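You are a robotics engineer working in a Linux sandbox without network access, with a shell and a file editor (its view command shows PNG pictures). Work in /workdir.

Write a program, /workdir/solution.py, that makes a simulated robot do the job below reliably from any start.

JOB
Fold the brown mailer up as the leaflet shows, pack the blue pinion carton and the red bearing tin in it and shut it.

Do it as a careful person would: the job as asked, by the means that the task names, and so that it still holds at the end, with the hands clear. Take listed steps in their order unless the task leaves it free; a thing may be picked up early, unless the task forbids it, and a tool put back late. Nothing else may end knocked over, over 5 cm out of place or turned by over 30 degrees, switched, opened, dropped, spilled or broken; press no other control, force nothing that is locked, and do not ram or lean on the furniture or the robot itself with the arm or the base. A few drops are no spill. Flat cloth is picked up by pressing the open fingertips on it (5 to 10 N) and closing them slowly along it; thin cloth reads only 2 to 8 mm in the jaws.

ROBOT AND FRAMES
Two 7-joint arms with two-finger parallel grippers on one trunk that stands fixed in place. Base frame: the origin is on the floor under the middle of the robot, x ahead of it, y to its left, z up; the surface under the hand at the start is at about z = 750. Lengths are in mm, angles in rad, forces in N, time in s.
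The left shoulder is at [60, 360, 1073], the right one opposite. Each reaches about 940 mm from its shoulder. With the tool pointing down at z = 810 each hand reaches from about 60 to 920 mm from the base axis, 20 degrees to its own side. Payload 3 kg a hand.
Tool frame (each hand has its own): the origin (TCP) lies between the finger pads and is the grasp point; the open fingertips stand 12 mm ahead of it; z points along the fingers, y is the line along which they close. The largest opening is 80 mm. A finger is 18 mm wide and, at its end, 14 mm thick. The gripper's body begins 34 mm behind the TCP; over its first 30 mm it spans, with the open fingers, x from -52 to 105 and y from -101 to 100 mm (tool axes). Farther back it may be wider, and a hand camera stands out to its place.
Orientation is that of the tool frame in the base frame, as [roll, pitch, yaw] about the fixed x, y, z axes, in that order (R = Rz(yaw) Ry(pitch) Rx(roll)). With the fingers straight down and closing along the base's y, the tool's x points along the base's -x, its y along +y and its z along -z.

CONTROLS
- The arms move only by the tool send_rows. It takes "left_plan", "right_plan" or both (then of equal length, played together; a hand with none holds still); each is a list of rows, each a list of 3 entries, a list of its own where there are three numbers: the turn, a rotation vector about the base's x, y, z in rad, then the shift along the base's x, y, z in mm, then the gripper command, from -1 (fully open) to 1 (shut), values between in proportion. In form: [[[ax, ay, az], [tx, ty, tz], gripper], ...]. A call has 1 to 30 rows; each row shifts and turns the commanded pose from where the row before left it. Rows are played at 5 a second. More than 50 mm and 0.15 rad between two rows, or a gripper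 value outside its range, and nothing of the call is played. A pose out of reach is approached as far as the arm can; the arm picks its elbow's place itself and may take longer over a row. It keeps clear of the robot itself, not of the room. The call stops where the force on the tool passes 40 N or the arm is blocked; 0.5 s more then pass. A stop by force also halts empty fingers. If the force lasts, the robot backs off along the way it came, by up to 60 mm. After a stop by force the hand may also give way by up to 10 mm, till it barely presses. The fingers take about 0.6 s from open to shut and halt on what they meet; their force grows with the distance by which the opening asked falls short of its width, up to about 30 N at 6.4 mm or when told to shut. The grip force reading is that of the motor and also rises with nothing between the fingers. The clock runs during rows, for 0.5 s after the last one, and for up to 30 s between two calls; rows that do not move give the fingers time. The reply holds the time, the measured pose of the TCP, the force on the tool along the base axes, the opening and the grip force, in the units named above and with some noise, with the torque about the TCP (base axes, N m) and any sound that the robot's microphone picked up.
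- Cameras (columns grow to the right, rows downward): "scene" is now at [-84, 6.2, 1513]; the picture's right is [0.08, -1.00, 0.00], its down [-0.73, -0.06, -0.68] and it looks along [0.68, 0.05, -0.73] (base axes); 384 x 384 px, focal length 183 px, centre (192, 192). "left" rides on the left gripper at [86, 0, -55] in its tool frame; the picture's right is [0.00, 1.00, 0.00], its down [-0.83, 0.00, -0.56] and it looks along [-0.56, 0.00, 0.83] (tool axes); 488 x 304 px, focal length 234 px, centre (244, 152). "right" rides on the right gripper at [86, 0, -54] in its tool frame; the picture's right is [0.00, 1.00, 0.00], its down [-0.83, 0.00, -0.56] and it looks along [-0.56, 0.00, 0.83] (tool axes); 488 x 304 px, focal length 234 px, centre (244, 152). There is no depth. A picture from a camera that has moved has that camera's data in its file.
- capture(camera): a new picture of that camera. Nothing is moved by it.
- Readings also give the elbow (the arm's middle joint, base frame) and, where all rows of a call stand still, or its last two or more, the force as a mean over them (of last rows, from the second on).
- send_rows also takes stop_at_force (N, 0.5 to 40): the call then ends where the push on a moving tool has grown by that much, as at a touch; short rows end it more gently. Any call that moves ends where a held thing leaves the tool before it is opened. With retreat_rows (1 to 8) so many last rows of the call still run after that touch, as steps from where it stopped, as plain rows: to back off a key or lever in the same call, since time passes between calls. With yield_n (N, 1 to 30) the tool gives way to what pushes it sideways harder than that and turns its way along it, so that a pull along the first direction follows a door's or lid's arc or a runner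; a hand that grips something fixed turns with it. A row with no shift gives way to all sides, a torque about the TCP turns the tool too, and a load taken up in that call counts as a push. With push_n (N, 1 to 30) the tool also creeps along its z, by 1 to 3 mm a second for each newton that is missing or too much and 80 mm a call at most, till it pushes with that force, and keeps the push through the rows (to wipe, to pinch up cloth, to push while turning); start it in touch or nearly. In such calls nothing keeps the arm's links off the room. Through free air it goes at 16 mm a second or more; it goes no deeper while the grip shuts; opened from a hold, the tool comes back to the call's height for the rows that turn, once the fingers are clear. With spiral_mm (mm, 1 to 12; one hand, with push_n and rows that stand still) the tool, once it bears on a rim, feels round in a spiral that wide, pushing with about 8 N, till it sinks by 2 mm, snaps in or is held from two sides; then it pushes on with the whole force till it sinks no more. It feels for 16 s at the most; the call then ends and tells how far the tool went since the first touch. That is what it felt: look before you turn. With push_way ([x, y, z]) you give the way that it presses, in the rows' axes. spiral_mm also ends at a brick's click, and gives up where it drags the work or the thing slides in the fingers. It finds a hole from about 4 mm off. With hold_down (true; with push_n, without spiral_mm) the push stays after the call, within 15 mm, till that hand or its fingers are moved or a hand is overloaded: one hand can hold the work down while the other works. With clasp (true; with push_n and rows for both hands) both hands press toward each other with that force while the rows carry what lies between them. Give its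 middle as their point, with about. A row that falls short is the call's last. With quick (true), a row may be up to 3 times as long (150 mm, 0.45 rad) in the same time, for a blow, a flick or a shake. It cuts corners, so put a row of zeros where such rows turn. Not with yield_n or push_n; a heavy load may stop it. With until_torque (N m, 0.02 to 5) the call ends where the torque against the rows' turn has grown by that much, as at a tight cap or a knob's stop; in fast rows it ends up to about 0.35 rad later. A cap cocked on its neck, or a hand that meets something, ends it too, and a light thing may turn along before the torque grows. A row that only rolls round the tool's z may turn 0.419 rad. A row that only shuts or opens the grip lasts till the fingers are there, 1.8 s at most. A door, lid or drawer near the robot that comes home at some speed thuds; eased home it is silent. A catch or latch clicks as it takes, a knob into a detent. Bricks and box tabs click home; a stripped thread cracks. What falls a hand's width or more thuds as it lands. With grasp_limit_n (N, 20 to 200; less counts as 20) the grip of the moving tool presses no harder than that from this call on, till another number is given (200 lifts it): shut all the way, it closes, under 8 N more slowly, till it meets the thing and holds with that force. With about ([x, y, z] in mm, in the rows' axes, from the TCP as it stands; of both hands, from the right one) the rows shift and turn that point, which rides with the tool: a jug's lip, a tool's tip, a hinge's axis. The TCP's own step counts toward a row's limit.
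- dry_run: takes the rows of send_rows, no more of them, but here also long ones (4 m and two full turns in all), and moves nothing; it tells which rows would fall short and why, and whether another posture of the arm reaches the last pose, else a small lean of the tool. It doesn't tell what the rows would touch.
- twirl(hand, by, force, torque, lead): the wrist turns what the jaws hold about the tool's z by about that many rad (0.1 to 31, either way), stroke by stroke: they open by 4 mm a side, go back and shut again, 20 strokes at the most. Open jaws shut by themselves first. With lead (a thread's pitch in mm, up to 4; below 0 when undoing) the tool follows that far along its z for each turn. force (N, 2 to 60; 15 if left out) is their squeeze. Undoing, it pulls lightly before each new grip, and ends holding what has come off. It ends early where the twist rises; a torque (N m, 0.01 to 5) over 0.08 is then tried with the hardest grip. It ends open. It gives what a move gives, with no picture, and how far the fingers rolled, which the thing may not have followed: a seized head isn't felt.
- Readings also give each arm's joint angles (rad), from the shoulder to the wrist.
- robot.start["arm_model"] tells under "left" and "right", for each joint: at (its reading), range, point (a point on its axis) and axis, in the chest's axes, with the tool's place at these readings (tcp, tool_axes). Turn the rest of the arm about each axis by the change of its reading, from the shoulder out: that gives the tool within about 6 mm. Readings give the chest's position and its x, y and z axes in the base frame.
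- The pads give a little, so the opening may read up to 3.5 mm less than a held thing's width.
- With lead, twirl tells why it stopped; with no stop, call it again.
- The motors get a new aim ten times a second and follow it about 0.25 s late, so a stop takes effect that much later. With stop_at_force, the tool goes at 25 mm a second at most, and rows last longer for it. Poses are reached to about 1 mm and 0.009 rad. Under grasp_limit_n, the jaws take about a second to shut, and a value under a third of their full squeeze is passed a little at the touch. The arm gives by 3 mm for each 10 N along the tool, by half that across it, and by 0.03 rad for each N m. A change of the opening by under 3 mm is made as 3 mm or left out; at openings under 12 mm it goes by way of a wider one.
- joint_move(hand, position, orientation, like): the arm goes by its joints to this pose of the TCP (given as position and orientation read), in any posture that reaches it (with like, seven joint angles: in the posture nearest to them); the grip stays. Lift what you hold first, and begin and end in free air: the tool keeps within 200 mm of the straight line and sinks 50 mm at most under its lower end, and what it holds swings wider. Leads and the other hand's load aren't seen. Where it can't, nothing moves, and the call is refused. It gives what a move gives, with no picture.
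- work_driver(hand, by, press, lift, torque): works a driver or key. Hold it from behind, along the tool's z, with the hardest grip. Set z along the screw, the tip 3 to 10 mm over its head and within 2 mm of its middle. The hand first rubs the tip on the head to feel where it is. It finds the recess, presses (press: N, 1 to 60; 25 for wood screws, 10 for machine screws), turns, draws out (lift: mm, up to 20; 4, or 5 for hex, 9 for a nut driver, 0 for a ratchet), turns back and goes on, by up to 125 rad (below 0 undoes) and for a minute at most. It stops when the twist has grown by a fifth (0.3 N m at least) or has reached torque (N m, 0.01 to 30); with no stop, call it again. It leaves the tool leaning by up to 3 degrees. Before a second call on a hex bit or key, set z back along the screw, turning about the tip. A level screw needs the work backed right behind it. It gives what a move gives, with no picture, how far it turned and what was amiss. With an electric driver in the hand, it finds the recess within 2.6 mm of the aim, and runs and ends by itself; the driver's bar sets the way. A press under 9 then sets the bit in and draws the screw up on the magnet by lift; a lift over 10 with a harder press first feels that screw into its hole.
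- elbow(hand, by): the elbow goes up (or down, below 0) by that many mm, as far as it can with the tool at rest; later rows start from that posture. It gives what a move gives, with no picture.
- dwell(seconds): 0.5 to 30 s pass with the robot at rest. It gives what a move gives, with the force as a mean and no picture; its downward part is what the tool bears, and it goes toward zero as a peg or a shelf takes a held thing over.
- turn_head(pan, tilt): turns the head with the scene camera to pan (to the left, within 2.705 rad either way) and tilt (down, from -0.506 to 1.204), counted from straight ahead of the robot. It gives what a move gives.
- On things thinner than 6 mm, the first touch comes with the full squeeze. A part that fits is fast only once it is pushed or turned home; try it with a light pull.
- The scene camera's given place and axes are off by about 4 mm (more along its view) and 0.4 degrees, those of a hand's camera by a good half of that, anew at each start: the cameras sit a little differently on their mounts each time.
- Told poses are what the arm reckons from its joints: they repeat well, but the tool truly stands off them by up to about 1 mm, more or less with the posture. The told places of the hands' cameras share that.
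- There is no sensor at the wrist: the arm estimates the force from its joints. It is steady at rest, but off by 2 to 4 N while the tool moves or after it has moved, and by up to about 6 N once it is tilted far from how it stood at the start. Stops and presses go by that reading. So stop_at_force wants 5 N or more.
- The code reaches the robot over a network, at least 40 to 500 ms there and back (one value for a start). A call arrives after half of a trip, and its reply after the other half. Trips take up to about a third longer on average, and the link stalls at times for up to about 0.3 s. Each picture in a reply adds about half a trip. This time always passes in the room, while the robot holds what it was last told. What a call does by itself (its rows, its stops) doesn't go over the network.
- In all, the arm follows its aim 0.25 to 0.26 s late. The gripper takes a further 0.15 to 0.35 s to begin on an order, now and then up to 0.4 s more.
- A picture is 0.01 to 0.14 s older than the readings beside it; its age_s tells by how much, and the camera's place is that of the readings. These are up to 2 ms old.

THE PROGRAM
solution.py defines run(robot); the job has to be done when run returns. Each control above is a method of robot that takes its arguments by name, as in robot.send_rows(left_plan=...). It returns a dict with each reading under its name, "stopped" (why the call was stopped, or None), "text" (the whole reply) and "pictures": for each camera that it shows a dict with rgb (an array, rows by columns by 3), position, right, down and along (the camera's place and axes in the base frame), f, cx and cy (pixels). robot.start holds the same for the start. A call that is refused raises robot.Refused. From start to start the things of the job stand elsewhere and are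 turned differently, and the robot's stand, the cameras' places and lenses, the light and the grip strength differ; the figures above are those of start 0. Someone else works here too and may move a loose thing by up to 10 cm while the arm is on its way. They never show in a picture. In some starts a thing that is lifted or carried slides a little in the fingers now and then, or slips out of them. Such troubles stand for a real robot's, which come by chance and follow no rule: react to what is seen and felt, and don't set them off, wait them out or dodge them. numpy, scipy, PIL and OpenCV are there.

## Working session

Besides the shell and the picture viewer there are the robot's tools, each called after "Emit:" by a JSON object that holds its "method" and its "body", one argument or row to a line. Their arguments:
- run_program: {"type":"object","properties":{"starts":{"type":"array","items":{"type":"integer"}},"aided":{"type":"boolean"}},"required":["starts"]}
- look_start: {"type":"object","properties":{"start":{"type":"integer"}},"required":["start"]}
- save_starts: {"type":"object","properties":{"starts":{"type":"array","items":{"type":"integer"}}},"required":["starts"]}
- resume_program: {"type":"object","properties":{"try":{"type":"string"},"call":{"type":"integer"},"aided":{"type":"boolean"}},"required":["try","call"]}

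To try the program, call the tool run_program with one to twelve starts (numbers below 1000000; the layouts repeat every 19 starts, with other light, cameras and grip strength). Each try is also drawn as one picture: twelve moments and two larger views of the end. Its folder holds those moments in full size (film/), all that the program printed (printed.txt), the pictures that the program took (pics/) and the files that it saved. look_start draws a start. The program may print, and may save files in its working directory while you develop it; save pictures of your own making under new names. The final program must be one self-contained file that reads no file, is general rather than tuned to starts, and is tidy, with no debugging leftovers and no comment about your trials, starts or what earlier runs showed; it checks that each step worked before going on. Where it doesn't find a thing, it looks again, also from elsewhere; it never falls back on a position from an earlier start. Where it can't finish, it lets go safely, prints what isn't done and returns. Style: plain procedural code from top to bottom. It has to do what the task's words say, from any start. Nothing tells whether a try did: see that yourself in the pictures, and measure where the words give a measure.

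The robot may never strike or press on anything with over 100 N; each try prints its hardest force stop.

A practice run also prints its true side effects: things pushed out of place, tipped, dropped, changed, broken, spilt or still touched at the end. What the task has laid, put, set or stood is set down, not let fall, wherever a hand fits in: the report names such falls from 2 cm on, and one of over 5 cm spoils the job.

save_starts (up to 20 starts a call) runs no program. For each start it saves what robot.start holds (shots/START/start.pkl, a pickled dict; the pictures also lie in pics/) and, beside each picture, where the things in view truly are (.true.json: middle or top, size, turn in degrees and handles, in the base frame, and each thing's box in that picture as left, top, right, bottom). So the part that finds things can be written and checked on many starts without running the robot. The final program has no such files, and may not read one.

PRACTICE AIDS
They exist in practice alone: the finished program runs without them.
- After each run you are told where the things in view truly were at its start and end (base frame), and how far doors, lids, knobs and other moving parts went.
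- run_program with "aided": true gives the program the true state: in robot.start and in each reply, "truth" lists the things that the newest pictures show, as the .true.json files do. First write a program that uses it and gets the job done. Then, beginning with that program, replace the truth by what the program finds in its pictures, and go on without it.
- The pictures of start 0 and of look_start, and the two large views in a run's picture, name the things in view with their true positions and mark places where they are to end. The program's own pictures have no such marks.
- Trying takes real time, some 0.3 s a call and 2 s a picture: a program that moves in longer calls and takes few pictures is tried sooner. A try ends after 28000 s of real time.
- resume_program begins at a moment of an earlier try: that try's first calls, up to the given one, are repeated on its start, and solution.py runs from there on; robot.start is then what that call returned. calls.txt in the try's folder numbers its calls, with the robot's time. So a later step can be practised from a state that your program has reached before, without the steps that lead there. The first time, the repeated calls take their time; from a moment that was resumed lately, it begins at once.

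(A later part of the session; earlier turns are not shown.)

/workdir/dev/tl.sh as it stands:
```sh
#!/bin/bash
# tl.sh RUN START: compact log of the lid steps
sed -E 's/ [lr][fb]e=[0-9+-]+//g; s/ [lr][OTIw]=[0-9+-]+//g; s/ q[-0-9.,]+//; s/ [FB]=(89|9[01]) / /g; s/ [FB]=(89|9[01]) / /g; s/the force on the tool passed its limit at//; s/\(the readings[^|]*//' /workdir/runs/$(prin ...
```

```bash
cd /workdir; W=170 dev/tl.sh 53 126 | sed -n '/== 11/,$p' | head -120
```

```text
== 11 shutting the lid call 677 t=1171
679 hold_box t=1177 l p[  1. 133. 130.] F[ 1.  0. -0.] g0 | L=-12 t=50 | [-2. -0.  1.] y-0 t0
680 hold_box t=1179 l p[ 0. 93. 75.] F[ 2.  1. -1.] g0 | L=-12 t=50 | [-2. -0.  1.] y-0 t0
681 hold_box t=1181 l p[ 0. 93. 71.] F[-1.  0. 14.] g0 | L=-12 t=50 | [-2. -0.  1.] y-0 t0
682 hold_box t=1182 l p[ 0. 94. 71.] F[ 0.  0. 20.] g0 | L=-12 t=50 | [-2. -0.  2.] y-0 t0
683 shut_lid t=1183 r p[  18. -189.  270.] F[ 1. -2. -1.] g80 H19 | L=-12 t=50 | [-2. -0.  2.] y-0 t0
684 SHIFT shut_lid blue pinion carton [486.  -1. 762.] [494.  -9. 773.] 11
684 SHIFT shut_lid red bearing tin [485. -56. 762.] [498. -63. 783.] 11
684 SHIFT shut_lid brown mailer [482. -28. 752.] [493. -38. 768.] 11
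685 shut_lid t=1189 r p[104. -15. 228.] F[ 0. -3.  3.] g80 H12 | L=-26 t=88 | [  8. -11.  19.] y6 t12
686 SHIFT shut_lid blue pinion carton [494.  -9. 773.] [493. -10. 762.] 0
686 SHIFT shut_lid red bearing tin [498. -62. 784.] [497. -64. 761.] 0
686 SHIFT shut_lid brown mailer [493. -38. 769.] [491. -38. 751.] 0
686 shut_lid t=1193 r p[ 23. -14. 172.] F[ 1. -0.  3.] g80 H0 | L=-11 t=68 | [  6. -11.   1.] y5 t0
687 shut_lid t=1196 r p[ 11. -15. 154.] F[ 2. -1.  2.] g80 H0 STOP stopped in row 10 (right hand):  48 N | L=-13 t=115 | [  7. -11.   1.] y5 t0
688 shut_lid t=1197 l p[-1. 94. 64.] F[ 1. -0. -0.] g0 | L=-13 t=115 | [  7. -11.   1.] y5 t0
STUCK the hold on the box was lost before the tuck was in
696 take_stock t=1211 l p[ 17. 292. 270.] F[-1. -2. -2.] g80 | L=-12 t=67 | [  7. -11.   1.] y5 t0
697 take_stock t=1212 r p[ -3. -15. 230.] F[-1. -0. -1.] g80 | L=-12 t=67 | [  7. -11.   1.] y5 t0
INJECT look 1
708 LOOK take_stock lr 0.6s d(1.4 0.5 0.1)n6 L=-12+1 t=67-4 moved 18.7
== 11 shutting the lid call 708 t=1226
710 hold_box t=1232 l p[  0. 134. 131.] F[ 0. -1. -1.] g0 | L=-12 t=67 | [-1. -0.  1.] y-0 t0
711 hold_box t=1234 l p[-0. 93. 75.] F[1. 0. 0.] g0 | L=-12 t=67 | [-1. -0.  1.] y-0 t0
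712 hold_box t=1236 l p[-0. 94. 71.] F[-2.  1. 19.] g0 | L=-12 t=67 | [-1. -0.  1.] y-0 t0
713 hold_box t=1237 l p[-0. 94. 71.] F[-0.  1. 19.] g0 | L=-12 t=67 | [-1. -0.  1.] y-0 t0
715 shut_lid t=1240 r p[ 93. -15. 221.] F[1. 1. 1.] g80 H16 | L=-12 t=67 | [-1. -0.  1.] y-0 t0
716 shut_lid t=1244 r p[ 23. -15. 172.] F[-1.  0.  1.] g80 H18 | L=17 t=89 | [-1. -0.  1.] y-0 t0
717 shut_lid t=1247 r p[  2. -15. 125.] F[1. 0. 1.] g80 H16 | L=10 t=88 | [-1. -0.  1.] y-0 t0
718 shut_lid t=1249 r p[ -4. -15. 114.] F[-3. -5. 26.] g80 H14 | B=86 L=24 t=88 | [-1. -0.  1.] y-0 t0
719 shut_lid t=1250 r p[ -4. -15. 113.] F[0. 1. 3.] g80 H12 STOP stopped in row 4 (right hand):  44 N | B=88 L=22 t=90 | [ 1. -1.  1.] y1 t0
720 shut_lid t=1252 l p[ 1. 94. 70.] F[ 2.  1. 12.] g0 | L=21 t=89 | [ 1. -1.  1.] y1 t0
STUCK the hold on the box was lost before the tuck was in
725 SHIFT let_go blue pinion carton [496. -10. 762.] [489. -13. 762.] 0
725 SHIFT let_go red bearing tin [500. -65. 762.] [491. -68. 761.] 0
728 take_stock t=1267 l p[ -3. 256. 270.] F[-1. -1. -2.] g80 | L=6 t=67 | [-7. -3.  1.] y-2 t0
731 LOOK take_stock lr 0.6s d(2.5 0.3 0.5)n9 F=90+0 L=6+0 t=67-4 moved 7.5
== 11 shutting the lid call 731 t=1270
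733 hold_box t=1276 l p[  0. 134. 131.] F[ 1.  0. -1.] g0 | L=6 t=67 | [-2.  0.  1.] y-0 t0
734 hold_box t=1277 l p[ 1. 94. 74.] F[-0.  2. -0.] g0 | L=6 t=67 | [-2.  0.  1.] y-0 t0
735 hold_box t=1279 l p[ 1. 94. 71.] F[-1.  1. 15.] g0 | L=6 t=67 | [-2.  0.  1.] y-0 t0
736 hold_box t=1280 l p[ 1. 94. 71.] F[-2.  1. 21.] g0 | L=6 t=67 | [-2.  0.  1.] y-0 t0
738 take_tuck t=1286 r p[ -29. -124.  187.] F[5. 0. 1.] g50 H20 | L=6 t=67 | [-2.  0.  1.] y-0 t0
739 take_tuck t=1288 r p[  8. -54. 174.] F[ 0. -1.  6.] g49 H18 | B=88 L=8 t=67 | [-1. -1.  1.] y-0 t0
740 take_tuck t=1291 r p[  8. -54. 174.] F[ 4. -0.  3.] g3 H19 | L=6 t=65 | [-1. -1.  1.] y-0 t0
741 take_tuck t=1293 r p[ 22. -54. 178.] F[4. 1. 2.] g3 H18 | t=66 | [-1. -1.  1.] y-0 t0
742 take_tuck t=1296 r p[116. -55. 163.] F[ 2. -0.  2.] g3 H16 | L=-48 t=65 | [-1. -1.  1.] y-0 t0
743 take_tuck t=1299 r p[ 43. -55. 182.] F[3. 2. 3.] g3 H15 | L=-11 t=66 | [-1. -1.  1.] y-0 t0
744 let_tuck t=1302 r p[ 43. -55. 182.] F[ 2. -1.  4.] g50 H14 | L=-5 t=66 | [-1. -1.  1.] y-0 t0
745 let_tuck t=1303 r p[   7. -132.  208.] F[4. 1. 2.] g50 H13 | L=-5 t=66 | [-1. -1.  1.] y-0 t0
746 release t=1304 l p[ 0. 94. 76.] F[ 1. -1. -3.] g0 | L=-5 t=66 | [-1. -2.  1.] y-0 t0
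747 release t=1306 l p[ -0.  94. 176.] F[-0. -1. -2.] g0 | L=-5 t=66 | [-1. -2.  1.] y-0 t0
748 see_open_lid t=1307 l p[ -0.  94. 230.] F[ 1. -1. -1.] g0 | L=-5 t=66 | [-1. -2.  1.] y-0 t0
750 see_open_lid t=1311 l p[ 20. 190. 260.] F[-1. -0. -2.] g80 | L=-5 t=66 | [-1. -2.  1.] y-0 t0
752 see_open_lid t=1316 r p[  21. -189.  260.] F[ 1. -1.  0.] g80 | L=-5 t=66 | [-1. -2.  1.] y-0 t0
754 LOOK see_open_lid lr 0.3s d(2.6 0.2 0.3)n9 B=89+0 L=-5+0 t=66-6 moved 2.2
756 hold_box t=1321 l p[  0. 134. 131.] F[ 1. -1.  0.] g0 | L=-5 t=66 | [-2. -0.  1.] y-1 t0
757 hold_box t=1323 l p[ 0. 94. 75.] F[ 0. -1.  0.] g0 | L=-5 t=66 | [-2. -0.  1.] y-1 t0
758 hold_box t=1325 l p[ 0. 94. 71.] F[-1.  0. 15.] g0 | L=-5 t=66 | [-2. -0.  1.] y-1 t0
759 hold_box t=1326 l p[ 0. 94. 71.] F[-2.  1. 22.] g0 | L=-5 t=66 | [-2. -0.  1.] y-1 t0
761 shut_lid t=1330 r p[ 82. -14. 222.] F[-0. -1. -0.] g80 H21 | L=-5 t=66 | [-2. -0.  1.] y-1 t0
762 shut_lid t=1333 r p[ 23. -15. 172.] F[0. 0. 1.] g80 H21 | L=18 t=88 | [-2. -0.  1.] y-1 t0
763 shut_lid t=1336 r p[  2. -15. 125.] F[ 0. -1.  1.] g80 H20 | L=9 t=90 | [-2. -0.  1.] y-1 t0
764 shut_lid t=1338 r p[ -4. -14. 115.] F[-2. -6. 30.] g80 H19 | L=16 t=93 | [-2. -0.  1.] y-1 t0
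765 shut_lid t=1339 r p[ -5. -14. 113.] F[-2. -3.  3.] g80 H4 STOP stopped in row 4 (right hand):  43 N | L=19 t=91 | [-0. -2.  1.] y0 t0
766 shut_lid t=1340 l p[ 1. 95. 70.] F[ 3.  1. 20.] g0 | L=19 t=91 | [-0. -2.  1.] y0 t0
STUCK the hold on the box was lost before the tuck was in
772 SHIFT let_go red bearing tin [494. -70. 762.] [490. -71. 763.] 1
```

```bash
cd /workdir; W=170 dev/tl.sh 53 126 | sed -n '/== 10/,/== 11/p' | tail -32; echo; W=170 dev/tl.sh 53 127 | sed -n '/== 11/,$p' | grep -v "hold_box t\|SHIFT.*\(carton\|tin\)" | head -90
```

```text
642 fold_wing t=1107 r p[ 47. -63. 122.] F[ 4. -4.  2.] g24 H14 | t=49 | [-2.  3.  2.] y1 t0
643 fold_wing t=1108 r p[ 47. -60. 122.] F[ 3. -2.  2.] g15 H14 | t=49 | [-2.  3.  2.] y1 t0
644 fold_wing.W t=1111 H14 | t=49 | [-2.  3.  2.] y1 t0
645 fold_wing t=1113 r p[  50. -104.  121.] F[5. 0. 2.] g55 H15 | t=49 | [-2.  3.  2.] y1 t0
646 fold_wing t=1116 r p[  50. -173.  181.] F[ 4. -1.  0.] g55 H16 | t=49 | [-2.  3.  2.] y1 t0
647 LOOK fold_wing r 0.2s d(3.1 -3.2 -0.0)n9 F=90+0 B=91-0 t=49-1 moved 1.8
649 take_tuck t=1120 r p[  -4. -124.  212.] F[3. 0. 1.] g50 H15 | t=49 | [-3.  3.  2.] y-0 t0
650 take_tuck t=1122 r p[ 26. -54. 186.] F[ 3. -1.  0.] g50 H16 | t=49 | [-3.  3.  2.] y-0 t0
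651 take_tuck t=1124 r p[ 25. -55. 185.] F[ 2. -1.  1.] g3 H15 | t=48 | [-3.  3.  2.] y-0 t0
652 hold_lid t=1126 r p[ 25. -55. 184.] F[-1. -1.  8.] g3 H14 | t=49 | [-3.  2.  2.] y-0 t0
653 let_tuck t=1127 l p[ 21.  59. 185.] F[ 6. -3.  1.] g3 H10 | t=48 | [-3.  3.  1.] y-0 t0
654 let_tuck t=1131 l p[ 22.  59. 185.] F[ 1. -0. -1.] g50 H8 | L=-2 t=51 | [-3.  3.  1.] y-0 t0
655 let_tuck t=1132 l p[-12. 139. 216.] F[ 1. -2. -1.] g50 H7 | L=-2 t=51 | [-3.  3.  1.] y-0 t0
657 fold_wing t=1136 l p[107. 200. 161.] F[ 1. -1.  0.] g55 H8 | L=-2 t=51 | [-3.  3.  1.] y-0 t0
658 LOOK fold_wing l 0.1s d(0.2 1.5 -0.6)n10 F=90+0 B=91-0 L=-2+2 t=51-10 moved 5.1
659 fold_wing t=1138 l p[107. 130. 121.] F[ 2.  0. -1.] g55 H8 | L=-2 t=51 | [-0. -1.  1.] y0 t0
660 fold_wing t=1141 l p[ 50.  89. 121.] F[ 2.  3. -2.] g55 H7 | L=-3 t=51 | [-0. -1.  1.] y0 t0
661 fold_wing t=1143 l p[ 46.  73. 121.] F[ 0.  2. -2.] g42 H7 | L=-3 t=51 | [-0. -1.  1.] y0 t0
662 fold_wing t=1145 l p[ 46.  67. 121.] F[ 0.  2. -2.] g33 H7 | L=-3 t=51 | [ 1. -1.  2.] y0 t0
663 fold_wing t=1146 l p[ 46.  63. 121.] F[ 2.  3. -1.] g24 H7 | L=-3 t=51 | [ 1. -1.  2.] y0 t0
664 fold_wing t=1148 l p[ 47.  60. 121.] F[ 3.  4. -1.] g13 H7 | L=-3 t=51 | [-0. -1.  2.] y0 t0
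665 fold_wing.W t=1150 H7 | L=-3 t=51 | [-0. -1.  1.] y0 t0
666 fold_wing t=1153 l p[ 50. 103. 121.] F[ 0. -0. -0.] g55 H7 | L=-3 t=51 | [-0. -1.  1.] y0 t0
667 fold_wing t=1155 l p[ 50. 173. 181.] F[ 1. -1. -1.] g55 H7 | L=-3 t=51 | [-0. -1.  1.] y0 t0
668 LOOK fold_wing l 0.2s d(0.5 1.5 -0.1)n10 F=90+1 B=91-0 L=-3+1 t=51-5 moved 0.5
669 let_tuck t=1157 r p[ 28. -59. 185.] F[ 3. -0. -1.] g3 | L=-3 t=50 | [-1. -1.  2.] y0 t0
670 let_tuck t=1159 r p[ 28. -59. 184.] F[ 3. -0. -0.] g50 | L=-12 t=50 | [-1. -1.  1.] y0 t0
671 let_tuck t=1161 r p[  -6. -137.  215.] F[ 3. -0.  1.] g50 | L=-12 t=50 | [-1. -1.  1.] y0 t0
673 see_open_lid t=1165 l p[ 20. 190. 260.] F[-1. -0. -2.] g80 | L=-12 t=50 | [-1. -1.  1.] y0 t0
675 see_open_lid t=1171 r p[  20. -190.  260.] F[1. 0. 0.] g80 | L=-12 t=50 | [-1. -1.  1.] y0 t0
677 LOOK see_open_lid lr 0.4s d(2.0 0.5 0.5)n7 L=-12+1 t=50-3 moved 1.9
== 11 shutting the lid call 677 t=1171

== 11 shutting the lid call 681 t=1290
687 shut_lid t=1304 r p[  20. -190.  271.] F[-1. -1. -3.] g80 H16 | L=-10 t=51 | [-1. -0.  1.] y0 t0
689 shut_lid t=1310 r p[ 97. -15. 226.] F[ 1. -1. -3.] g80 H15 | L=-10 t=51 | [-1. -0.  1.] y0 t0
690 shut_lid t=1314 r p[ 22. -15. 172.] F[-1. -1.  2.] g80 H15 | L=19 t=85 | [-1. -0.  1.] y0 t0
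691 shut_lid t=1317 r p[  2. -15. 125.] F[-3.  0. -1.] g80 H14 | L=40 t=113 | [-1. -0.  1.] y0 t0
692 shut_lid t=1319 r p[ -6. -16. 106.] F[-4. -6.  8.] g80 H11 | B=86 L=41 t=68 | [ 3. -1.  1.] y2 t0
693 shut_lid t=1321 r p[ -9. -15.  94.] F[-1. -5.  3.] g80 H9 | L=51 t=64 | [11. -3.  1.] y7 t0
694 shut_lid t=1324 r p[ -9. -13. 105.] F[ 1. -5. 12.] g60 H-2 STOP stopped in row 9 (left hand):  40 N | L=38 t=81 | [ 4. -5.  2.] y4 t0
695 shut_lid t=1325 l p[ 0. 93. 67.] F[-2.  6. 10.] g0 | L=38 t=81 | [ 4. -5.  1.] y4 t0
696 shut_lid t=1328 r p[-17. -14.  97.] F[13. -0. 28.] g68 H10 | L=46 t=70 | [ 4. -5.  1.] y4 t0
697 shut_lid t=1332 r p[-39. -14.  84.] F[-1. -3. 12.] g80 H8 | L=68 t=27 | [ 2. -5.  1.] y3 t0
698 shut_lid t=1336 r p[-43. -14.  65.] F[-3. -3. 23.] g80 H7 | L=90 t=-5 | [ 2. -5.  1.] y3 t0
699 shut_lid t=1337 r p[-43. -15. 135.] F[ 0. -2. -3.] g80 H6 | L=51 t=15 | [ 2. -5.  1.] y3 t0
700 release t=1339 l p[-1. 93. 74.] F[-2.  3. -5.] g0 | L=51 t=15 | [ 2. -6.  1.] y3 t0
701 release t=1340 l p[ -1.  93. 174.] F[-1.  2. -2.] g0 | L=51 t=15 | [ 2. -6.  1.] y3 t0
703 shut_lid t=1345 l p[ 20. 160. 200.] F[-0. -1. -2.] g80 | L=51 t=15 | [ 2. -6.  1.] y3 t0
INJECT look 1
STUCK injected
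714 LOOK take_stock lr 0.7s d(0.8 0.2 -0.3)n6 F=90+0 B=90-0 L=43+1 t=15-3 moved 12.1
== 11 shutting the lid call 714 t=1362
721 take_tuck t=1379 r p[ -80. -124.  174.] F[-2. -3. -3.] g50 H15 | L=43 t=15 | [-1.  0.  1.] y0 t0
722 take_tuck t=1381 r p[-46. -55. 153.] F[-2. -1. -1.] g50 H16 | L=43 t=15 | [-1. -1.  1.] y0 t0
723 take_tuck t=1384 r p[-47. -55. 152.] F[-3. -1.  0.] g3 H16 | L=44 t=13 | [-1. -1.  1.] y0 t0
724 take_tuck t=1387 r p[ 45. -55. 195.] F[-0. -1. -4.] g3 H15 | t=12 | [ 0. -1.  2.] y0 t0
725 take_tuck t=1391 r p[144. -55. 159.] F[-3. -4.  2.] g3 H13 | L=-44 t=11 | [ 0. -1.  1.] y0 t0
726 take_tuck t=1394 r p[ 67. -55. 194.] F[-1. -2. -2.] g3 H12 | L=-8 t=11 | [ 0. -1.  2.] y0 t0
727 let_tuck t=1396 r p[ 68. -55. 195.] F[-2. -4. -1.] g50 H12 | L=-6 t=13 | [ 0. -1.  1.] y0 t0
728 let_tuck t=1398 r p[  65. -132.  240.] F[-0. -2. -0.] g50 H13 | L=-6 t=13 | [ 0. -1.  1.] y0 t0
729 release t=1400 l p[ 1. 94. 76.] F[-3.  2. -3.] g0 | L=-6 t=13 | [-0. -2.  1.] y0 t0
730 release t=1401 l p[ -0.  94. 176.] F[ 0.  2. -1.] g0 | L=-6 t=13 | [-0. -2.  1.] y0 t0
731 see_open_lid t=1402 l p[  0.  94. 230.] F[-1.  1. -2.] g0 | L=-6 t=13 | [-0. -2.  1.] y0 t0
733 see_open_lid t=1407 l p[ 20. 190. 260.] F[ 1.  3. -1.] g80 | L=-6 t=13 | [-0. -2.  1.] y0 t0
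735 see_open_lid t=1412 r p[  20. -190.  260.] F[-1. -1. -2.] g80 | L=-6 t=13 | [-0. -2.  1.] y0 t0
737 LOOK see_open_lid lr 0.3s d(0.9 0.6 0.1)n9 B=89+0 L=-6-1 t=13+40 moved 2.1
744 shut_lid t=1427 r p[ 90. -15. 224.] F[ 0. -1. -2.] g80 H17 | L=-10 t=28 | [-1. -0.  1.] y-0 t0
745 shut_lid t=1431 r p[ 22. -15. 172.] F[ 2. -3.  0.] g80 H16 | L=-6 t=27 | [-1. -0.  1.] y-0 t0
746 shut_lid t=1433 r p[ 14. -15. 168.] F[-0. -2.  3.] g80 H-1 STOP stopped in row 7 (right hand):  46 N | L=-6 t=30 | [-0. -2.  2.] y-0 t0
747 shut_lid t=1434 l p[ 1. 94. 69.] F[-1.  7. 16.] g0 | L=-5 t=29 | [-0. -2.  1.] y-0 t0
STUCK the hold on the box was lost before the tuck was in
755 take_stock t=1450 l p[102. 289. 270.] F[ 0. -1. -2.] g80 | L=-4 t=27 | [-1. -1.  1.] y-0 t0
758 LOOK take_stock lr 0.6s d(1.3 -0.1 -0.4)n6 F=90-0 B=90-1 L=-4+2 t=27+4 moved 1.8
== 11 shutting the lid call 758 t=1452
765 shut_lid t=1467 r p[ 96. -15. 230.] F[ 0. -1.  0.] g80 H16 | L=-4 t=26 | [-1.  0.  1.] y-0 t0
766 shut_lid t=1471 r p[ 22. -15. 172.] F[-1. -3.  0.] g80 H16 | L=39 t=31 | [-1.  0.  1.] y-0 t0
767 shut_lid t=1474 r p[  2. -15. 126.] F[-3. -2.  2.] g80 H16 | L=68 t=31 | [-0.  0.  1.] y-0 t0
768 shut_lid t=1476 r p[ -4. -15. 104.] F[-2. -0.  0.] g80 H17 | L=80 t=28 | [-0.  0.  1.] y-0 t0
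769 shut_lid t=1478 r p[ -8. -15.  93.] F[-0.  2. -1.] g80 H15 | L=86 t=27 | [-0.  0.  1.] y-0 t0
770 shut_lid t=1482 r p[-23. -15.  89.] F[ 1.  0. -3.] g48 H15 | L=86 t=26 | [-0.  0.  1.] y-0 t0
771 shut_lid t=1486 r p[-39. -16.  84.] F[-1. -1. -1.] g80 H14 | L=84 t=26 | [-0.  0.  1.] y-0 t0
772 shut_lid t=1490 r p[-43. -15.  67.] F[-2. -4. 14.] g80 H14 | L=86 t=44 | [-1. -1.  1.] y-0 t0
773 shut_lid t=1491 r p[-43. -16. 141.] F[-0. -0. -1.] g80 H13 | L=58 t=30 | [-1. -1.  1.] y-0 t0
774 release t=1493 l p[ 0. 94. 77.] F[ 0.  1. -2.] g0 | L=58 t=30 | [-1. -1.  1.] y-0 t0
775 release t=1494 l p[ -0.  94. 177.] F[-1.  2. -3.] g0 | L=58 t=30 | [ 0. -1.  1.] y-0 t0
777 shut_lid t=1499 l p[ 20. 160. 200.] F[-1. -1. -3.] g80 | L=58 t=30 | [1. 0. 1.] y-0 t0
780 LOOK shut_lid lr 0.4s d(0.4 0.7 -0.1)n9 F=91-0 B=91-0 L=52+1 t=27+10 moved 2.4
STUCK the lid does not stay shut with its tuck inside
790 LOOK take_stock lr 0.6s d(1.1 0.8 -0.4)n8 F=91-0 B=91+0 L=52+1 t=27-2 moved 1.0
== 11 shutting the lid call 790 t=1516
797 take_tuck t=1534 r p[-101. -124.  137.] F[-0. -3. -2.] g50 H16 | L=52 t=27 | [-1. -1.  1.] y1 t0
798 take_tuck t=1535 r p[-62. -55. 128.] F[-1. -3. -2.] g50 H16 | L=52 t=27 | [-1. -1.  1.] y1 t0
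799 take_tuck t=1538 r p[-62. -55. 129.] F[ 0. -2. -2.] g3 H17 | L=52 t=26 | [-1. -1.  1.] y1 t0
800 take_tuck t=1542 r p[ 37. -55. 192.] F[-2. -0. -7.] g3 H15 | t=25 | [-1. -2.  2.] y1 t0
801 take_tuck t=1546 r p[138. -55. 163.] F[-3. -3.  2.] g3 H12 | B=88 L=-42 t=23 | [ 1. -3.  1.] y1 t0
802 take_tuck t=1549 r p[ 60. -56. 194.] F[-1. -4. -2.] g3 H11 | L=-8 t=24 | [-1. -4.  2.] y1 t1
803 let_tuck t=1552 r p[ 61. -55. 194.] F[-1. -3. -1.] g50 H10 | L=-5 t=24 | [-1. -4.  1.] y1 t0
804 let_tuck t=1553 r p[  49. -134.  236.] F[-1. -2. -0.] g50 H9 | L=-5 t=24 | [-1. -4.  1.] y1 t0
805 release t=1555 l p[-0. 94. 76.] F[-1.  3. -4.] g0 | L=-5 t=24 | [-1. -5.  1.] y1 t0
806 release t=1556 l p[ -0.  94. 174.] F[-1.  1. -2.] g0 | L=-5 t=24 | [-1. -5.  1.] y1 t0
807 see_open_lid t=1558 l p[ -0.  94. 230.] F[-0.  1. -0.] g0 | L=-5 t=24 | [-1. -5.  1.] y1 t0
809 see_open_lid t=1562 l p[ 20. 191. 260.] F[-2.  1. -2.] g80 | L=-5 t=24 | [-1. -5.  1.] y1 t0
811 see_open_lid t=1567 r p[  20. -190.  260.] F[-0. -1. -1.] g80 | L=-5 t=24 | [-1. -5.  1.] y1 t0
813 LOOK see_open_lid lr 0.4s d(1.2 0.7 0.3)n10 F=91-0 B=89+0 L=-5+0 t=24+20 moved 5.0
820 shut_lid t=1583 r p[ 92. -14. 228.] F[-1. -1.  2.] g80 H18 | L=-14 t=53 | [-1. -1.  1.] y-0 t0
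821 shut_lid t=1586 r p[ 22. -15. 172.] F[-0.  0.  2.] g80 H18 | L=15 t=90 | [-1. -1.  1.] y-0 t0
822 shut_lid t=1590 r p[  2. -15. 126.] F[-2. -0.  0.] g80 H18 | L=40 t=112 | [-1. -1.  1.] y-0 t0
823 shut_lid t=1592 r p[ -5. -15. 104.] F[-2. -2.  2.] g80 H18 | L=50 t=113 | [-0. -1.  1.] y-0 t0
824 shut_lid t=1594 r p[ -8. -15.  93.] F[-2. -3.  0.] g80 H18 | L=54 t=112 | [-0. -1.  1.] y-0 t0
825 shut_lid t=1598 r p[-23. -15.  89.] F[ 2. -2.  1.] g50 H16 | L=65 t=114 | [-2. -2.  1.] y-0 t0
826 shut_lid t=1601 r p[-38. -16.  84.] F[ 1. -0. -0.] g80 H16 | L=66 t=106 | [-2. -2.  1.] y-0 t0
827 shut_lid t=1606 r p[-43. -15.  63.] F[-0. -3.  3.] g80 H15 | L=92 t=88 | [-2. -2.  1.] y-0 t0
828 shut_lid t=1607 r p[-43. -16. 141.] F[-2. -1. -3.] g80 H15 | L=92 t=88 | [-2. -2.  1.] y-0 t0
829 release t=1609 l p[ 0. 94. 76.] F[-2.  2. -3.] g0 | L=92 t=88 | [-2. -2.  1.] y-0 t0
830 release t=1610 l p[  0.  94. 175.] F[-2.  2. -2.] g0 | L=92 t=88 | [-2. -2.  1.] y-0 t0
832 shut_lid t=1615 l p[ 20. 160. 200.] F[ 0.  1. -2.] g80 | L=92 t=88 | [-2. -2.  1.] y-0 t0
835 LOOK shut_lid lr 0.5s d(0.7 0.4 0.1)n10 F=90+0 B=91-1 L=92-2 t=88-0 moved 2.2
```

```bash
cd /workdir; for s in 110 113; do W=170 dev/tl.sh 51 $s | sed -n '/== 11/,$p' | grep -v "hold_box t\|SHIFT.*\(carton\|tin\)" | head -14; done; grep -n "^68[2-6]" runs/053_start126/calls.txt | cut -c1-400; cat src/hook.py
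```

```text
== 11 shutting the lid call 449 t=854
456 shut_lid t=868 r p[103. -15. 227.] F[ 4. -0.  2.] g80 H17 | L=-12 t=50 | [-1. -1.  1.] y-1 t0
457 shut_lid t=872 r p[ 22. -15. 172.] F[4. 1. 4.] g80 H17 | L=19 t=85 | [-1. -1.  1.] y-1 t0
458 shut_lid t=875 r p[  2. -14. 126.] F[ 0. -2.  4.] g80 H16 | L=46 t=112 | [-1. -1.  1.] y-1 t0
459 shut_lid t=877 r p[ -5. -15. 104.] F[1. 2. 4.] g80 H17 | L=57 t=112 | [-1. -1.  1.] y-1 t0
460 shut_lid t=879 r p[ -8. -15.  93.] F[-1.  1.  4.] g80 H16 | L=61 t=110 | [-1. -1.  1.] y-1 t0
461 shut_lid t=883 r p[-23. -15.  89.] F[6. 0. 3.] g49 H2 STOP stopped in row 14 (right hand): the held thing left the tool; the commanded pose is now the measured one | 
462 shut_lid t=884 l p[ 1. 94. 69.] F[ 0.  3. 18.] g0 | L=65 t=115 | [-2. -1.  1.] y-2 t0
463 shut_lid t=885 r p[-23. -15.  89.] F[ 4. -2.  6.] g49 H17 | L=66 t=115 | [-2. -1.  1.] y-2 t0
464 shut_lid t=889 r p[-38. -15.  84.] F[5. 0. 3.] g80 H16 | L=66 t=105 | [-2. -1.  1.] y-2 t0
465 shut_lid t=893 r p[-42. -15.  62.] F[2. 0. 6.] g80 H16 | L=92 t=88 | [-2. -1.  1.] y-2 t0
466 shut_lid t=894 r p[-42. -15. 140.] F[ 4. -0.  0.] g80 H16 | L=92 t=88 | [-2. -1.  1.] y-2 t0
467 release t=896 l p[-0. 93. 74.] F[1. 2. 0.] g0 | L=92 t=88 | [-3. -3.  1.] y-2 t0
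468 release t=897 l p[ -0.  94. 175.] F[-0.  1.  1.] g0 | L=92 t=88 | [-3. -3.  1.] y-2 t0
== 11 shutting the lid call 465 t=808
472 shut_lid t=822 r p[ 96. -14. 227.] F[-1.  1.  1.] g80 H20 | L=-8 t=49 | [1. 2. 1.] y-0 t0
473 shut_lid t=826 r p[ 22. -15. 173.] F[-1. -0.  1.] g80 H19 | L=20 t=83 | [1. 1. 1.] y-0 t0
474 shut_lid t=829 r p[  2. -14. 127.] F[-3. -1.  4.] g80 H18 | L=46 t=110 | [2. 1. 1.] y-0 t0
475 shut_lid t=831 r p[ -5. -14. 105.] F[-3.  2.  2.] g80 H19 | L=59 t=111 | [2. 1. 1.] y-0 t0
476 shut_lid t=833 r p[ -8. -14.  94.] F[-3.  0.  1.] g80 H19 | L=62 t=108 | [2. 1. 1.] y-0 t0
477 shut_lid t=836 r p[-23. -14.  90.] F[-1.  1.  2.] g48 H3 STOP stopped in row 14 (right hand): the held thing left the tool; the commanded pose is now the measured one
478 shut_lid t=838 l p[ 1. 94. 70.] F[-2.  3. 23.] g0 | L=65 t=112 | [1. 1. 1.] y-0 t0
479 shut_lid t=839 r p[-23. -14.  89.] F[-2.  2.  4.] g48 H22 | L=66 t=112 | [1. 1. 1.] y-0 t0
480 shut_lid t=842 r p[-37. -16.  84.] F[3. 1. 3.] g78 H22 | L=67 t=105 | [1. 1. 1.] y-0 t0
481 shut_lid t=846 r p[-41. -16.  63.] F[-1. -1.  6.] g78 H22 | L=92 t=88 | [1. 1. 1.] y-0 t0
482 shut_lid t=848 r p[-42. -16. 140.] F[-1.  0.  0.] g78 H21 | L=92 t=88 | [1. 1. 1.] y-0 t0
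483 release t=849 l p[ 0. 93. 76.] F[-4.  1. -1.] g0 | L=92 t=88 | [1. 0. 1.] y-0 t0
484 release t=850 l p[  0.  93. 176.] F[-2.  1.  0.] g0 | L=92 t=88 | [1. 0. 1.] y-0 t0
682:682 1182.1 s send_rows
683:683 1183.1 s send_rows
684:684 1187.9 s joint_move
685:685 1189.2 s send_rows
686:686 1193.2 s send_rows

# ======== practice hooks ========
import pickle, time, traceback
np.set_printoptions(precision=1, suppress=True, linewidth=250)
CFG = dict(globals().get('CFG', {}))
D = SimpleNamespace(n=CFG.get('call', 0), truth={}, shots=[], looks=[], step='', fresh={}, places={})
TN = {'front wall':'front','back wall':'back','lid':'lid','tuck flap':'tuck'}
for _h in ('left','right'):
    TN.update({f'{_h} {k}':f'{_h} {k}' for k in ('front ear','back ear','outer wall','wall top','inner wall')}); TN[_h+' lid wing']=_h+' wing'
AB = lambda n: {'front':'F','back':'B','lid':'L','tuck':'t'}.get(n) or n[0]+{'front ear':'fe','back ear':'be','outer wall':'O','wall top':'T','inner wall':'I','wing':'w'}.get(n.split(' ',1)[-1], n[1:])
def log(*a):
    with open('log.txt','a') as f: print(*a, file=f)
def true_angles(T): return {v:T['brown mailer '+k]['now'] for k,v in TN.items() if 'brown mailer '+k in T}
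def true_state(T, base):
    an = true_angles(T); s = {**base, **an}; names = list(MAILER)
    P = placed(MAILER, {**s,'x':0,'y':0,'yaw':0}); m=[]; w=[]
    piv = {'front':(-51.5,0),'back':(51.5,0),'lid':(112.5,0)}
    for h,sg in (('left',1),('right',-1)): piv.update({h+' front ear':(-82.8,80*sg),h+' back ear':(82.8,80*sg),h+' outer wall':(0,83.2*sg),h+' wall top':(0,144.2*sg),h+' inner wall':(0,151.1*sg)})
    if an.get('back',base['back'])<3: piv.update({'tuck':(212.1,0),'left wing':(160.6,72),'right wing':(160.6,-72)})
    def known(n): return n=='floor' or ((n in an or base[n]==0) and known(MAILER[n].parent))
    for k,v in TN.items():
        t=T.get('brown mailer '+k)
        if t and v in piv and known(MAILER[v].parent):
            R,o=P[names.index(MAILER[v].parent)]; m.append(complex(*(R@vec(*piv[v],1.5)+o)[:2])); w.append(complex(*t['pivot'][:2]))
    if 'brown mailer' in T: m.append(0j); w.append(complex(*T['brown mailer']['centre'][:2]))
    if len(m)>=3:
        m=np.array(m);w=np.array(w); a=np.angle(np.sum((w-w.mean())*np.conj(m-m.mean()))); o=w.mean()-m.mean()*np.exp(1j*a)
        s.update(x=o.real,y=o.imag,yaw=np.degrees(a))
    return s, an, len(m)
_call = call
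def call(name, **k):
    D.n += 1
    try: r = _call(name, **k)
    except now.robot.Refused as e: log(D.n, 'REFUSED', name, e); raise
    T = {t['name']:t for t in r.get('truth',[])}; D.truth = T
    if name=='capture': D.fresh.update(T); D.shots.append((k['camera'], r['pictures'][k['camera']], {a:b for a,b in now.reading.items() if a.startswith(('left_','right_'))})); return r
    fr = traceback.extract_stack()[:-1]; who = [f.name for f in fr if f.name not in ('play','send','spare_elbow','take_up','swing','<genexpr>','move','grip','lift','travel','wait','<lambda>','park')][-1]
    s = '%d %s%s t=%.0f' % (D.n, who, {'joint_move':'.J','dwell':'.W','elbow':'.E'}.get(name,''), r['clock'])
    for side,h in HAND.items():
        if (h+'_plan' in k or k.get('hand')==h) and now.mailer:
            s += ' %s p%s F%s g%.0f' % (h[0], to_mailer(measured(side)[0])[0].round(), force(side).round(), opening(side))
    for side in now.holding:
        if HAND[side]+'_plan' not in k: s += ' H%.0f' % force(side)[2]
    for n in ('blue pinion carton','red bearing tin','brown mailer'):
        if n in T:
            c = vec(*T[n]['centre']); o = D.places.get(n)
            if o is not None and np.linalg.norm(c-o)>(15 if n[:2]=='br' else 4) and who not in ('set_down','slide'): log(D.n, 'SHIFT', who, n, o, c, T[n]['tilt'])
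            D.places[n] = c
    if r['left_elbow'][1]>410: s += ' ELBOW%.0f' % r['left_elbow'][1]
    if name=='joint_move' or r['stopped']: s += ' q' + ','.join('%.1f'%q for q in r[(k.get('hand') or list(k)[0][:-5])+'_joint angles']) if name!='dwell' else ''
    if r['stopped']: s += ' STOP ' + str(r['stopped'])[:110]
    ex = [l[l.find('(row'):][:70] if 'out of reach' in l else l[:90] for l in r['text'].split('\n') if not l.startswith(('left_','right_','clock','chest','head','left joints','right joints','truth','stops so far','stopped in'))]
    s += ' |' + ''.join(' %s=%.0f' % (AB(n),a) for n,a in true_angles(T).items() if abs(a)>1.5)
    t = T.get('brown mailer')
    if t and now.mailer: s += ' | %s y%.0f t%s' % (to_mailer(vec(*t['centre']))[0].round(), t['yaw']+90-now.mailer['yaw'], t['tilt'])
    log(s, *ex); return r
_look = look
NLOOK = {1:4,2:4,3:5,4:3,5:3,6:5,7:5,8:1,9:1,10:8,11:1}; D.k = 0; D.attempt = 0; D.inject = None
def look(*sides, unsure=None):
    unsure = unsure or {}
    D.k += 1
    if D.attempt==1 and D.inject is not None and D.step in NLOOK and D.k-1==D.inject%NLOOK[D.step]: log('INJECT look', D.k); raise Stuck('injected')
    D.fresh = {}; D.shots = []; before = dict(now.mailer); spread = dict(now.spread); t0 = time.process_time(); err = None
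    try: moved = _look(*sides, unsure=unsure)
    except Stuck as e: err = e
    est = dict(now.mailer); s = '%d LOOK %s %s %.1fs' % (D.n, traceback.extract_stack()[-2].name, ''.join(c[0][0] for c in D.shots), time.process_time()-t0)
    true, an, k = true_state(D.fresh, before if CFG.get('truth') or err else est)
    if D.fresh:
        s += ' d(%.1f %.1f %.1f)n%d' % (est['x']-true['x'], est['y']-true['y'], est['yaw']-true['yaw'], k)
        s += ''.join(' %s=%.0f%+.0f' % (AB(n), a, est[n]-a) for n,a in an.items() if abs(a)>2 or abs(est[n])>2)
    else: s += ' (%.1f %.1f %.1f)' % (est['x'],est['y'],est['yaw']) + ''.join(' %s=%.0f' % (AB(n),est[n]) for n in TN.values() if abs(est[n])>2)
    log(s, 'LOST' if err else 'moved %.1f' % moved)
    D.looks.append(dict(n=D.n, shots=D.shots, before=before, spread=spread, unsure=unsure, est=est, true=dict(true), known=list(an), mount=dict(now.mount), grey=dict(now.grey), who=traceback.extract_stack()[-2].name, sides=sides))
    bad = err or (k>=3 and max(abs(est[c]-true[c]) for c in 'xy')>3.5) or abs(est['yaw']-true['yaw'])>2 or any(abs(est[n]-a)>9 for n,a in an.items())
    if CFG.get('guard') and bad: log('   OVERRIDE')
    if D.fresh and (CFG.get('truth') or CFG.get('guard') and bad):
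        now.mailer = true; now.spread = {n:min(v,3) for n,v in now.spread.items()}
        return np.linalg.norm(frame(true)[1]-frame(before)[1])+abs(true['yaw']-before['yaw'])
    if err: raise err
    return moved
_glance = glance
def glance(side, panel):
    D.fresh = {}; D.shots = []; before = dict(now.mailer); a = _glance(side, panel); true, an, k = true_state(D.fresh, now.mailer)
    log(D.n, 'GLANCE', panel, '%.0f' % a, an.get(panel))
    D.looks.append(dict(n=D.n, shots=D.shots, before=before, panel=panel, est=dict(now.mailer), true=dict(true), known=list(an), mount=dict(now.mount), grey=dict(now.grey), who='glance'))
    if CFG.get('guard') and panel in an and abs(a-an[panel])>9: log('   OVERRIDE'); a = now.mailer[panel] = an[panel]
    return a
_find_item = find_item
_slipped = slipped
def slipped(side):
    D.fresh = {}; D.shots = []; d = _slipped(side); t = D.fresh.get(ITEMS[side].name)
    log(D.n, 'SLIPPED %.1f' % d, t and ((vec(*t['centre'])-measured(side)[0]) @ measured(side)[1], t['tilt']))
    D.looks.append(dict(n=D.n, who='held', side=side, shots=D.shots, true=t, before=dict(now.mailer), mount=dict(now.mount), grey=dict(now.grey)))
    return d
def find_item(side, pics, around, distance, floor=0):
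    seen = _find_item(side, pics, around, distance, floor); t = D.fresh.get(ITEMS[side].name); s = now.items[side] if seen else None
    log(D.n, 'ITEM', ITEMS[side].name, s and vec(s['x'],s['y'],s['z'],s['yaw']), t and (t['centre'],t['yaw'],t['tilt']))
    D.looks.append(dict(n=D.n, who='item', side=side, shots=D.shots[-len(pics):], around=around, distance=distance, est=s, true=t, before=dict(now.mailer), mount=dict(now.mount), grey=dict(now.grey)))
    return seen
def _wrap(i, name, f, unsure):
    def g():
        if i < CFG.get('first', 0) or i > CFG.get('last', 99): return
        if i: pickle.dump({k:v for k,v in vars(now).items() if k not in ('robot','reading')}, open('state%d_%d.pkl' % (i, D.n), 'wb'))
        log('== %d %s call %d t=%.0f' % (i, name, D.n, now.reading['clock']))
        D.attempt = D.attempt+1 if D.step==i else 1; D.step = i; D.k = 0
        try: f()
        except Stuck as e: log('STUCK', e); raise
        finally:
            if i==0:
                true = true_state(D.fresh, now.mailer)[0]
                log('SURVEY', vec(*[now.mailer[k] for k in ('x','y','yaw')]), 'd', vec(*[now.mailer[k]-true[k] for k in ('x','y','yaw')]), *[str(now.mount[h].round(2).tolist()) for h in now.mount])
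                D.looks.append(dict(n=D.n, who='survey', shots=D.shots, true=true, est=dict(now.mailer)))
            pickle.dump(D.looks, open('looks.pkl','wb'))
    return name, g, unsure
STEPS = [_wrap(i, *s) for i, s in enumerate(STEPS)]
_wake = wake
def wake(robot):
    _wake(robot)
    for t in robot.start.get('truth',[]):
        for (x,y),k in CFG.get('inject',{}).items():
            if t['name']=='brown mailer' and abs(t['centre'][0]-x)+abs(t['centre'][1]-y)<3: D.inject = k
    if 'state' in CFG: vars(now).update(pickle.loads(CFG['state']))
```

```bash
cd /workdir; grep -E "^(675|677|683|684|685|686) " runs/053_start126/log.txt | cut -c1-420; echo; grep -E "^(68[0-9]|69[0-3]) " runs/053_start127/log.txt | cut -c1-330; echo;  grep -E "^(81[3-9]|82[0-7]) " runs/053_start127/log.txt | cut -c1-330; ls runs/053_start126 | head -50
```

```text
675 see_open_lid t=1171 r p[  20. -190.  260.] F[1. 0. 0.] g80 | B=91 L=-12 t=50 lfe=89 lO=90 lT=91 lI=88 lw=88 rO=90 rT=92 rI=87 rw=89 | [-1. -1.  1.] y0 t0
677 LOOK see_open_lid lr 0.4s d(2.0 0.5 0.5)n7 L=-12+1 t=50-3 lfe=89+1 lO=90-0 lT=91-2 lI=88+2 lw=88+0 rfe=89+1 rO=90+1 rT=92-2 rI=87+3 rw=89-3 moved 1.9
683 shut_lid t=1183 r p[  18. -189.  270.] F[ 1. -2. -1.] g80 H19 | F=90 B=91 L=-12 t=50 lfe=89 lO=90 lT=91 lI=88 lw=88 rT=92 rI=87 rw=89 | [-2. -0.  2.] y-0 t0
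684 SHIFT shut_lid blue pinion carton [486.  -1. 762.] [494.  -9. 773.] 11
684 SHIFT shut_lid red bearing tin [485. -56. 762.] [498. -63. 783.] 11
684 SHIFT shut_lid brown mailer [482. -28. 752.] [493. -38. 768.] 11
684 shut_lid.J t=1188 r p[104. -15. 277.] F[-2. -0.  0.] g80 H12 q-0.6,0.5,1.3,2.0,-0.9,0.9,-0.5 | F=90 B=91 L=-17 t=53 lfe=89 lO=90 lT=91 lI=88 lw=94 rT=92 rI=87 rw=89 | [  8. -11.  18.] y6 t11
685 shut_lid t=1189 r p[104. -15. 228.] F[ 0. -3.  3.] g80 H12 | F=90 B=90 L=-26 t=88 lfe=89 lO=90 lT=91 lI=88 lw=88 rT=92 rI=87 rw=89 | [  8. -11.  19.] y6 t12
686 SHIFT shut_lid blue pinion carton [494.  -9. 773.] [493. -10. 762.] 0
686 SHIFT shut_lid red bearing tin [498. -62. 784.] [497. -64. 761.] 0
686 SHIFT shut_lid brown mailer [493. -38. 769.] [491. -38. 751.] 0
686 shut_lid t=1193 r p[ 23. -14. 172.] F[ 1. -0.  3.] g80 H0 | F=90 B=90 L=-11 t=68 lfe=89 lO=90 lT=91 lI=88 lw=78 rT=92 rI=87 rw=89 | [  6. -11.   1.] y5 t0

681 LOOK see_open_lid lr 0.3s d(1.2 0.3 0.2)n7 L=-10+2 t=51-3 lfe=89+1 lO=90-1 lT=92-2 lI=88+2 lw=92-2 rfe=89+1 rO=90+0 rT=92-2 rI=88+2 rw=97-2 moved 1.6
682 hold_box.J t=1295 l p[  1. 134. 131.] F[-1.  1.  1.] g80 q-0.1,0.2,0.6,2.5,1.3,0.5,-2.2 | F=90 B=91 L=-10 t=51 lfe=89 lO=90 lT=92 lI=88 lw=92 rT=92 rI=88 rw=97 | [-1. -0.  1.] y0 t0
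683 hold_box t=1297 l p[  1. 134. 131.] F[-1.  1.  1.] g0 | F=90 B=91 L=-10 t=51 lfe=89 lO=90 lT=92 lI=88 lw=92 rT=92 rI=88 rw=97 | [-1. -0.  1.] y0 t0
684 hold_box t=1299 l p[-0. 93. 74.] F[-2.  1. -0.] g0 | F=90 B=91 L=-10 t=51 lfe=89 lO=90 lT=92 lI=88 lw=92 rT=92 rI=88 rw=97 | [-1. -0.  1.] y0 t0
685 hold_box t=1301 l p[-0. 94. 71.] F[-5.  3. 12.] g0 | F=90 B=91 L=-10 t=51 lfe=90 lO=90 lT=92 lI=88 lw=92 rT=92 rI=88 rw=97 | [-1. -0.  1.] y0 t0
686 hold_box t=1303 l p[ 0. 94. 70.] F[-5.  4. 17.] g0 | F=90 B=91 L=-10 t=51 lfe=90 lO=90 lT=92 lI=88 lw=92 rT=92 rI=88 rw=97 | [-1. -0.  1.] y0 t0
687 shut_lid t=1304 r p[  20. -190.  271.] F[-1. -1. -3.] g80 H16 | F=90 B=91 L=-10 t=51 lfe=90 lO=90 lT=92 lI=88 lw=92 rT=92 rI=88 rw=97 | [-1. -0.  1.] y0 t0
688 shut_lid.J t=1309 r p[ 97. -15. 276.] F[-2. -1. -1.] g80 H14 q-0.6,0.3,1.2,2.1,-0.6,0.8,-0.6 | F=90 B=91 L=-10 t=51 lfe=90 lO=90 lT=92 lI=88 lw=92 rT=92 rI=88 rw=97 | [-1. -0.  1.] y0 t0
689 shut_lid t=1310 r p[ 97. -15. 226.] F[ 1. -1. -3.] g80 H15 | F=90 B=91 L=-10 t=51 lfe=90 lO=90 lT=92 lI=88 lw=92 rT=92 rI=88 rw=97 | [-1. -0.  1.] y0 t0
690 shut_lid t=1314 r p[ 22. -15. 172.] F[-1. -1.  2.] g80 H15 | F=90 B=91 L=19 t=85 lfe=90 lO=90 lT=92 lI=88 lw=92 rT=92 rI=88 rw=97 | [-1. -0.  1.] y0 t0
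691 shut_lid t=1317 r p[  2. -15. 125.] F[-3.  0. -1.] g80 H14 | F=90 B=90 L=40 t=113 lfe=90 lO=90 lT=92 lI=88 lw=92 rT=92 rI=88 rw=97 | [-1. -0.  1.] y0 t0
692 SHIFT shut_lid red bearing tin [485. -84. 761.] [490. -84. 762.] 0
692 shut_lid t=1319 r p[ -6. -16. 106.] F[-4. -6.  8.] g80 H11 | F=90 B=86 L=41 t=68 lfe=90 lO=90 lT=92 lI=88 lw=92 rT=91 rI=88 rw=97 | [ 3. -1.  1.] y2 t0
693 SHIFT shut_lid blue pinion carton [490. -28. 762.] [496. -29. 762.] 0
693 SHIFT shut_lid red bearing tin [490. -84. 762.] [501. -85. 761.] 0
693 shut_lid t=1321 r p[ -9. -15.  94.] F[-1. -5.  3.] g80 H9 | F=90 L=51 t=64 lfe=90 lO=90 lT=91 lI=88 lw=92 rfe=89 rT=91 rI=88 rw=97 | [11. -3.  1.] y7 t0

813 LOOK see_open_lid lr 0.4s d(1.2 0.7 0.3)n10 F=91-0 B=89+0 L=-5+0 t=24+20 lO=90-1 lT=89+1 lI=90-1 lw=92-3 rO=90+1 rT=89+1 rI=90-1 rw=96-2 moved 5.0
814 hold_box.J t=1571 l p[  0. 133. 131.] F[-2.  1.  1.] g80 q-0.4,0.3,1.0,2.5,1.3,0.3,-2.2 | F=91 B=89 L=-5 t=24 lO=90 lT=89 lI=90 lw=92 rO=90 rT=89 rI=90 rw=96 | [-1. -1.  1.] y-0 t0
815 hold_box t=1573 l p[  0. 133. 131.] F[-2.  1.  1.] g0 | F=91 B=89 L=-5 t=24 lO=90 lT=89 lI=90 lw=92 rO=90 rT=89 rI=90 rw=96 | [-1. -1.  1.] y-0 t0
816 hold_box t=1575 l p[-0. 94. 75.] F[ 0.  1. -1.] g0 | F=91 B=89 L=-5 t=24 lO=90 lT=89 lI=90 lw=92 rO=90 rT=89 rI=90 rw=96 | [-1. -1.  1.] y-0 t0
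817 hold_box t=1577 l p[-0. 94. 71.] F[-3.  2. 15.] g0 | F=90 B=89 L=-5 t=24 lO=90 lT=89 lI=90 lw=92 rO=90 rT=89 rI=90 rw=96 | [-1. -1.  1.] y-0 t0
818 hold_box t=1579 l p[-0. 93. 70.] F[-3.  2. 20.] g0 | F=90 B=89 L=-5 t=24 lO=90 lT=89 lI=90 lw=92 rO=90 rT=89 rI=90 rw=96 | [-1. -1.  1.] y-0 t0
819 shut_lid.J t=1581 r p[ 93. -15. 278.] F[-1. -2. -2.] g80 H18 q-0.8,0.8,1.6,2.0,-1.1,1.1,-0.5 | F=90 B=89 L=-5 t=24 lO=90 lT=89 lI=90 lw=92 rO=90 rT=89 rI=90 rw=96 | [-1. -1.  1.] y-0 t0
820 shut_lid t=1583 r p[ 92. -14. 228.] F[-1. -1.  2.] g80 H18 | F=90 B=89 L=-14 t=53 lO=90 lT=89 lI=90 lw=92 rO=90 rT=89 rI=90 rw=96 | [-1. -1.  1.] y-0 t0
821 shut_lid t=1586 r p[ 22. -15. 172.] F[-0.  0.  2.] g80 H18 | F=90 B=89 L=15 t=90 lO=90 lT=89 lI=90 lw=92 rO=90 rT=89 rI=90 rw=96 | [-1. -1.  1.] y-0 t0
822 shut_lid t=1590 r p[  2. -15. 126.] F[-2. -0.  0.] g80 H18 | F=90 B=89 L=40 t=112 lO=90 lT=89 lI=90 lw=92 rO=90 rT=89 rI=90 rw=96 | [-1. -1.  1.] y-0 t0
823 shut_lid t=1592 r p[ -5. -15. 104.] F[-2. -2.  2.] g80 H18 | F=90 B=89 L=50 t=113 lO=90 lT=89 lI=91 lw=92 rO=90 rT=89 rI=90 rw=96 | [-0. -1.  1.] y-0 t0
824 shut_lid t=1594 r p[ -8. -15.  93.] F[-2. -3.  0.] g80 H18 | F=90 B=89 L=54 t=112 lO=90 lT=89 lI=91 lw=92 rO=90 rT=89 rI=90 rw=96 | [-0. -1.  1.] y-0 t0
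825 shut_lid t=1598 r p[-23. -15.  89.] F[ 2. -2.  1.] g50 H16 | F=90 B=91 L=65 t=114 lO=90 lT=89 lI=91 lw=92 rO=90 rT=89 rI=91 rw=96 | [-2. -2.  1.] y-0 t0
826 shut_lid t=1601 r p[-38. -16.  84.] F[ 1. -0. -0.] g80 H16 | F=90 B=91 L=66 t=106 lO=90 lT=89 lI=91 lw=92 rO=90 rT=88 rI=91 rw=96 | [-2. -2.  1.] y-0 t0
827 shut_lid t=1606 r p[-43. -15.  63.] F[-0. -3.  3.] g80 H15 | F=90 B=91 L=92 t=88 lO=90 lT=89 lI=91 lw=92 rO=90 rT=88 rI=91 rw=96 | [-2. -2.  1.] y-0 t0
calls.txt
film
film.png
log.txt
looks.pkl
pics
printed.txt
solution.py
state10_577.pkl
state10_612.pkl
state11_677.pkl
state11_708.pkl
state11_731.pkl
state1_22.pkl
state1_76.pkl
state2_128.pkl
state2_98.pkl
state3_149.pkl
state3_202.pkl
state4_227.pkl
state4_240.pkl
state5_265.pkl
state5_279.pkl
state6_301.pkl
state6_347.pkl
state7_398.pkl
state7_448.pkl
state8_482.pkl
state8_497.pkl
state9_538.pkl
state9_553.pkl
```

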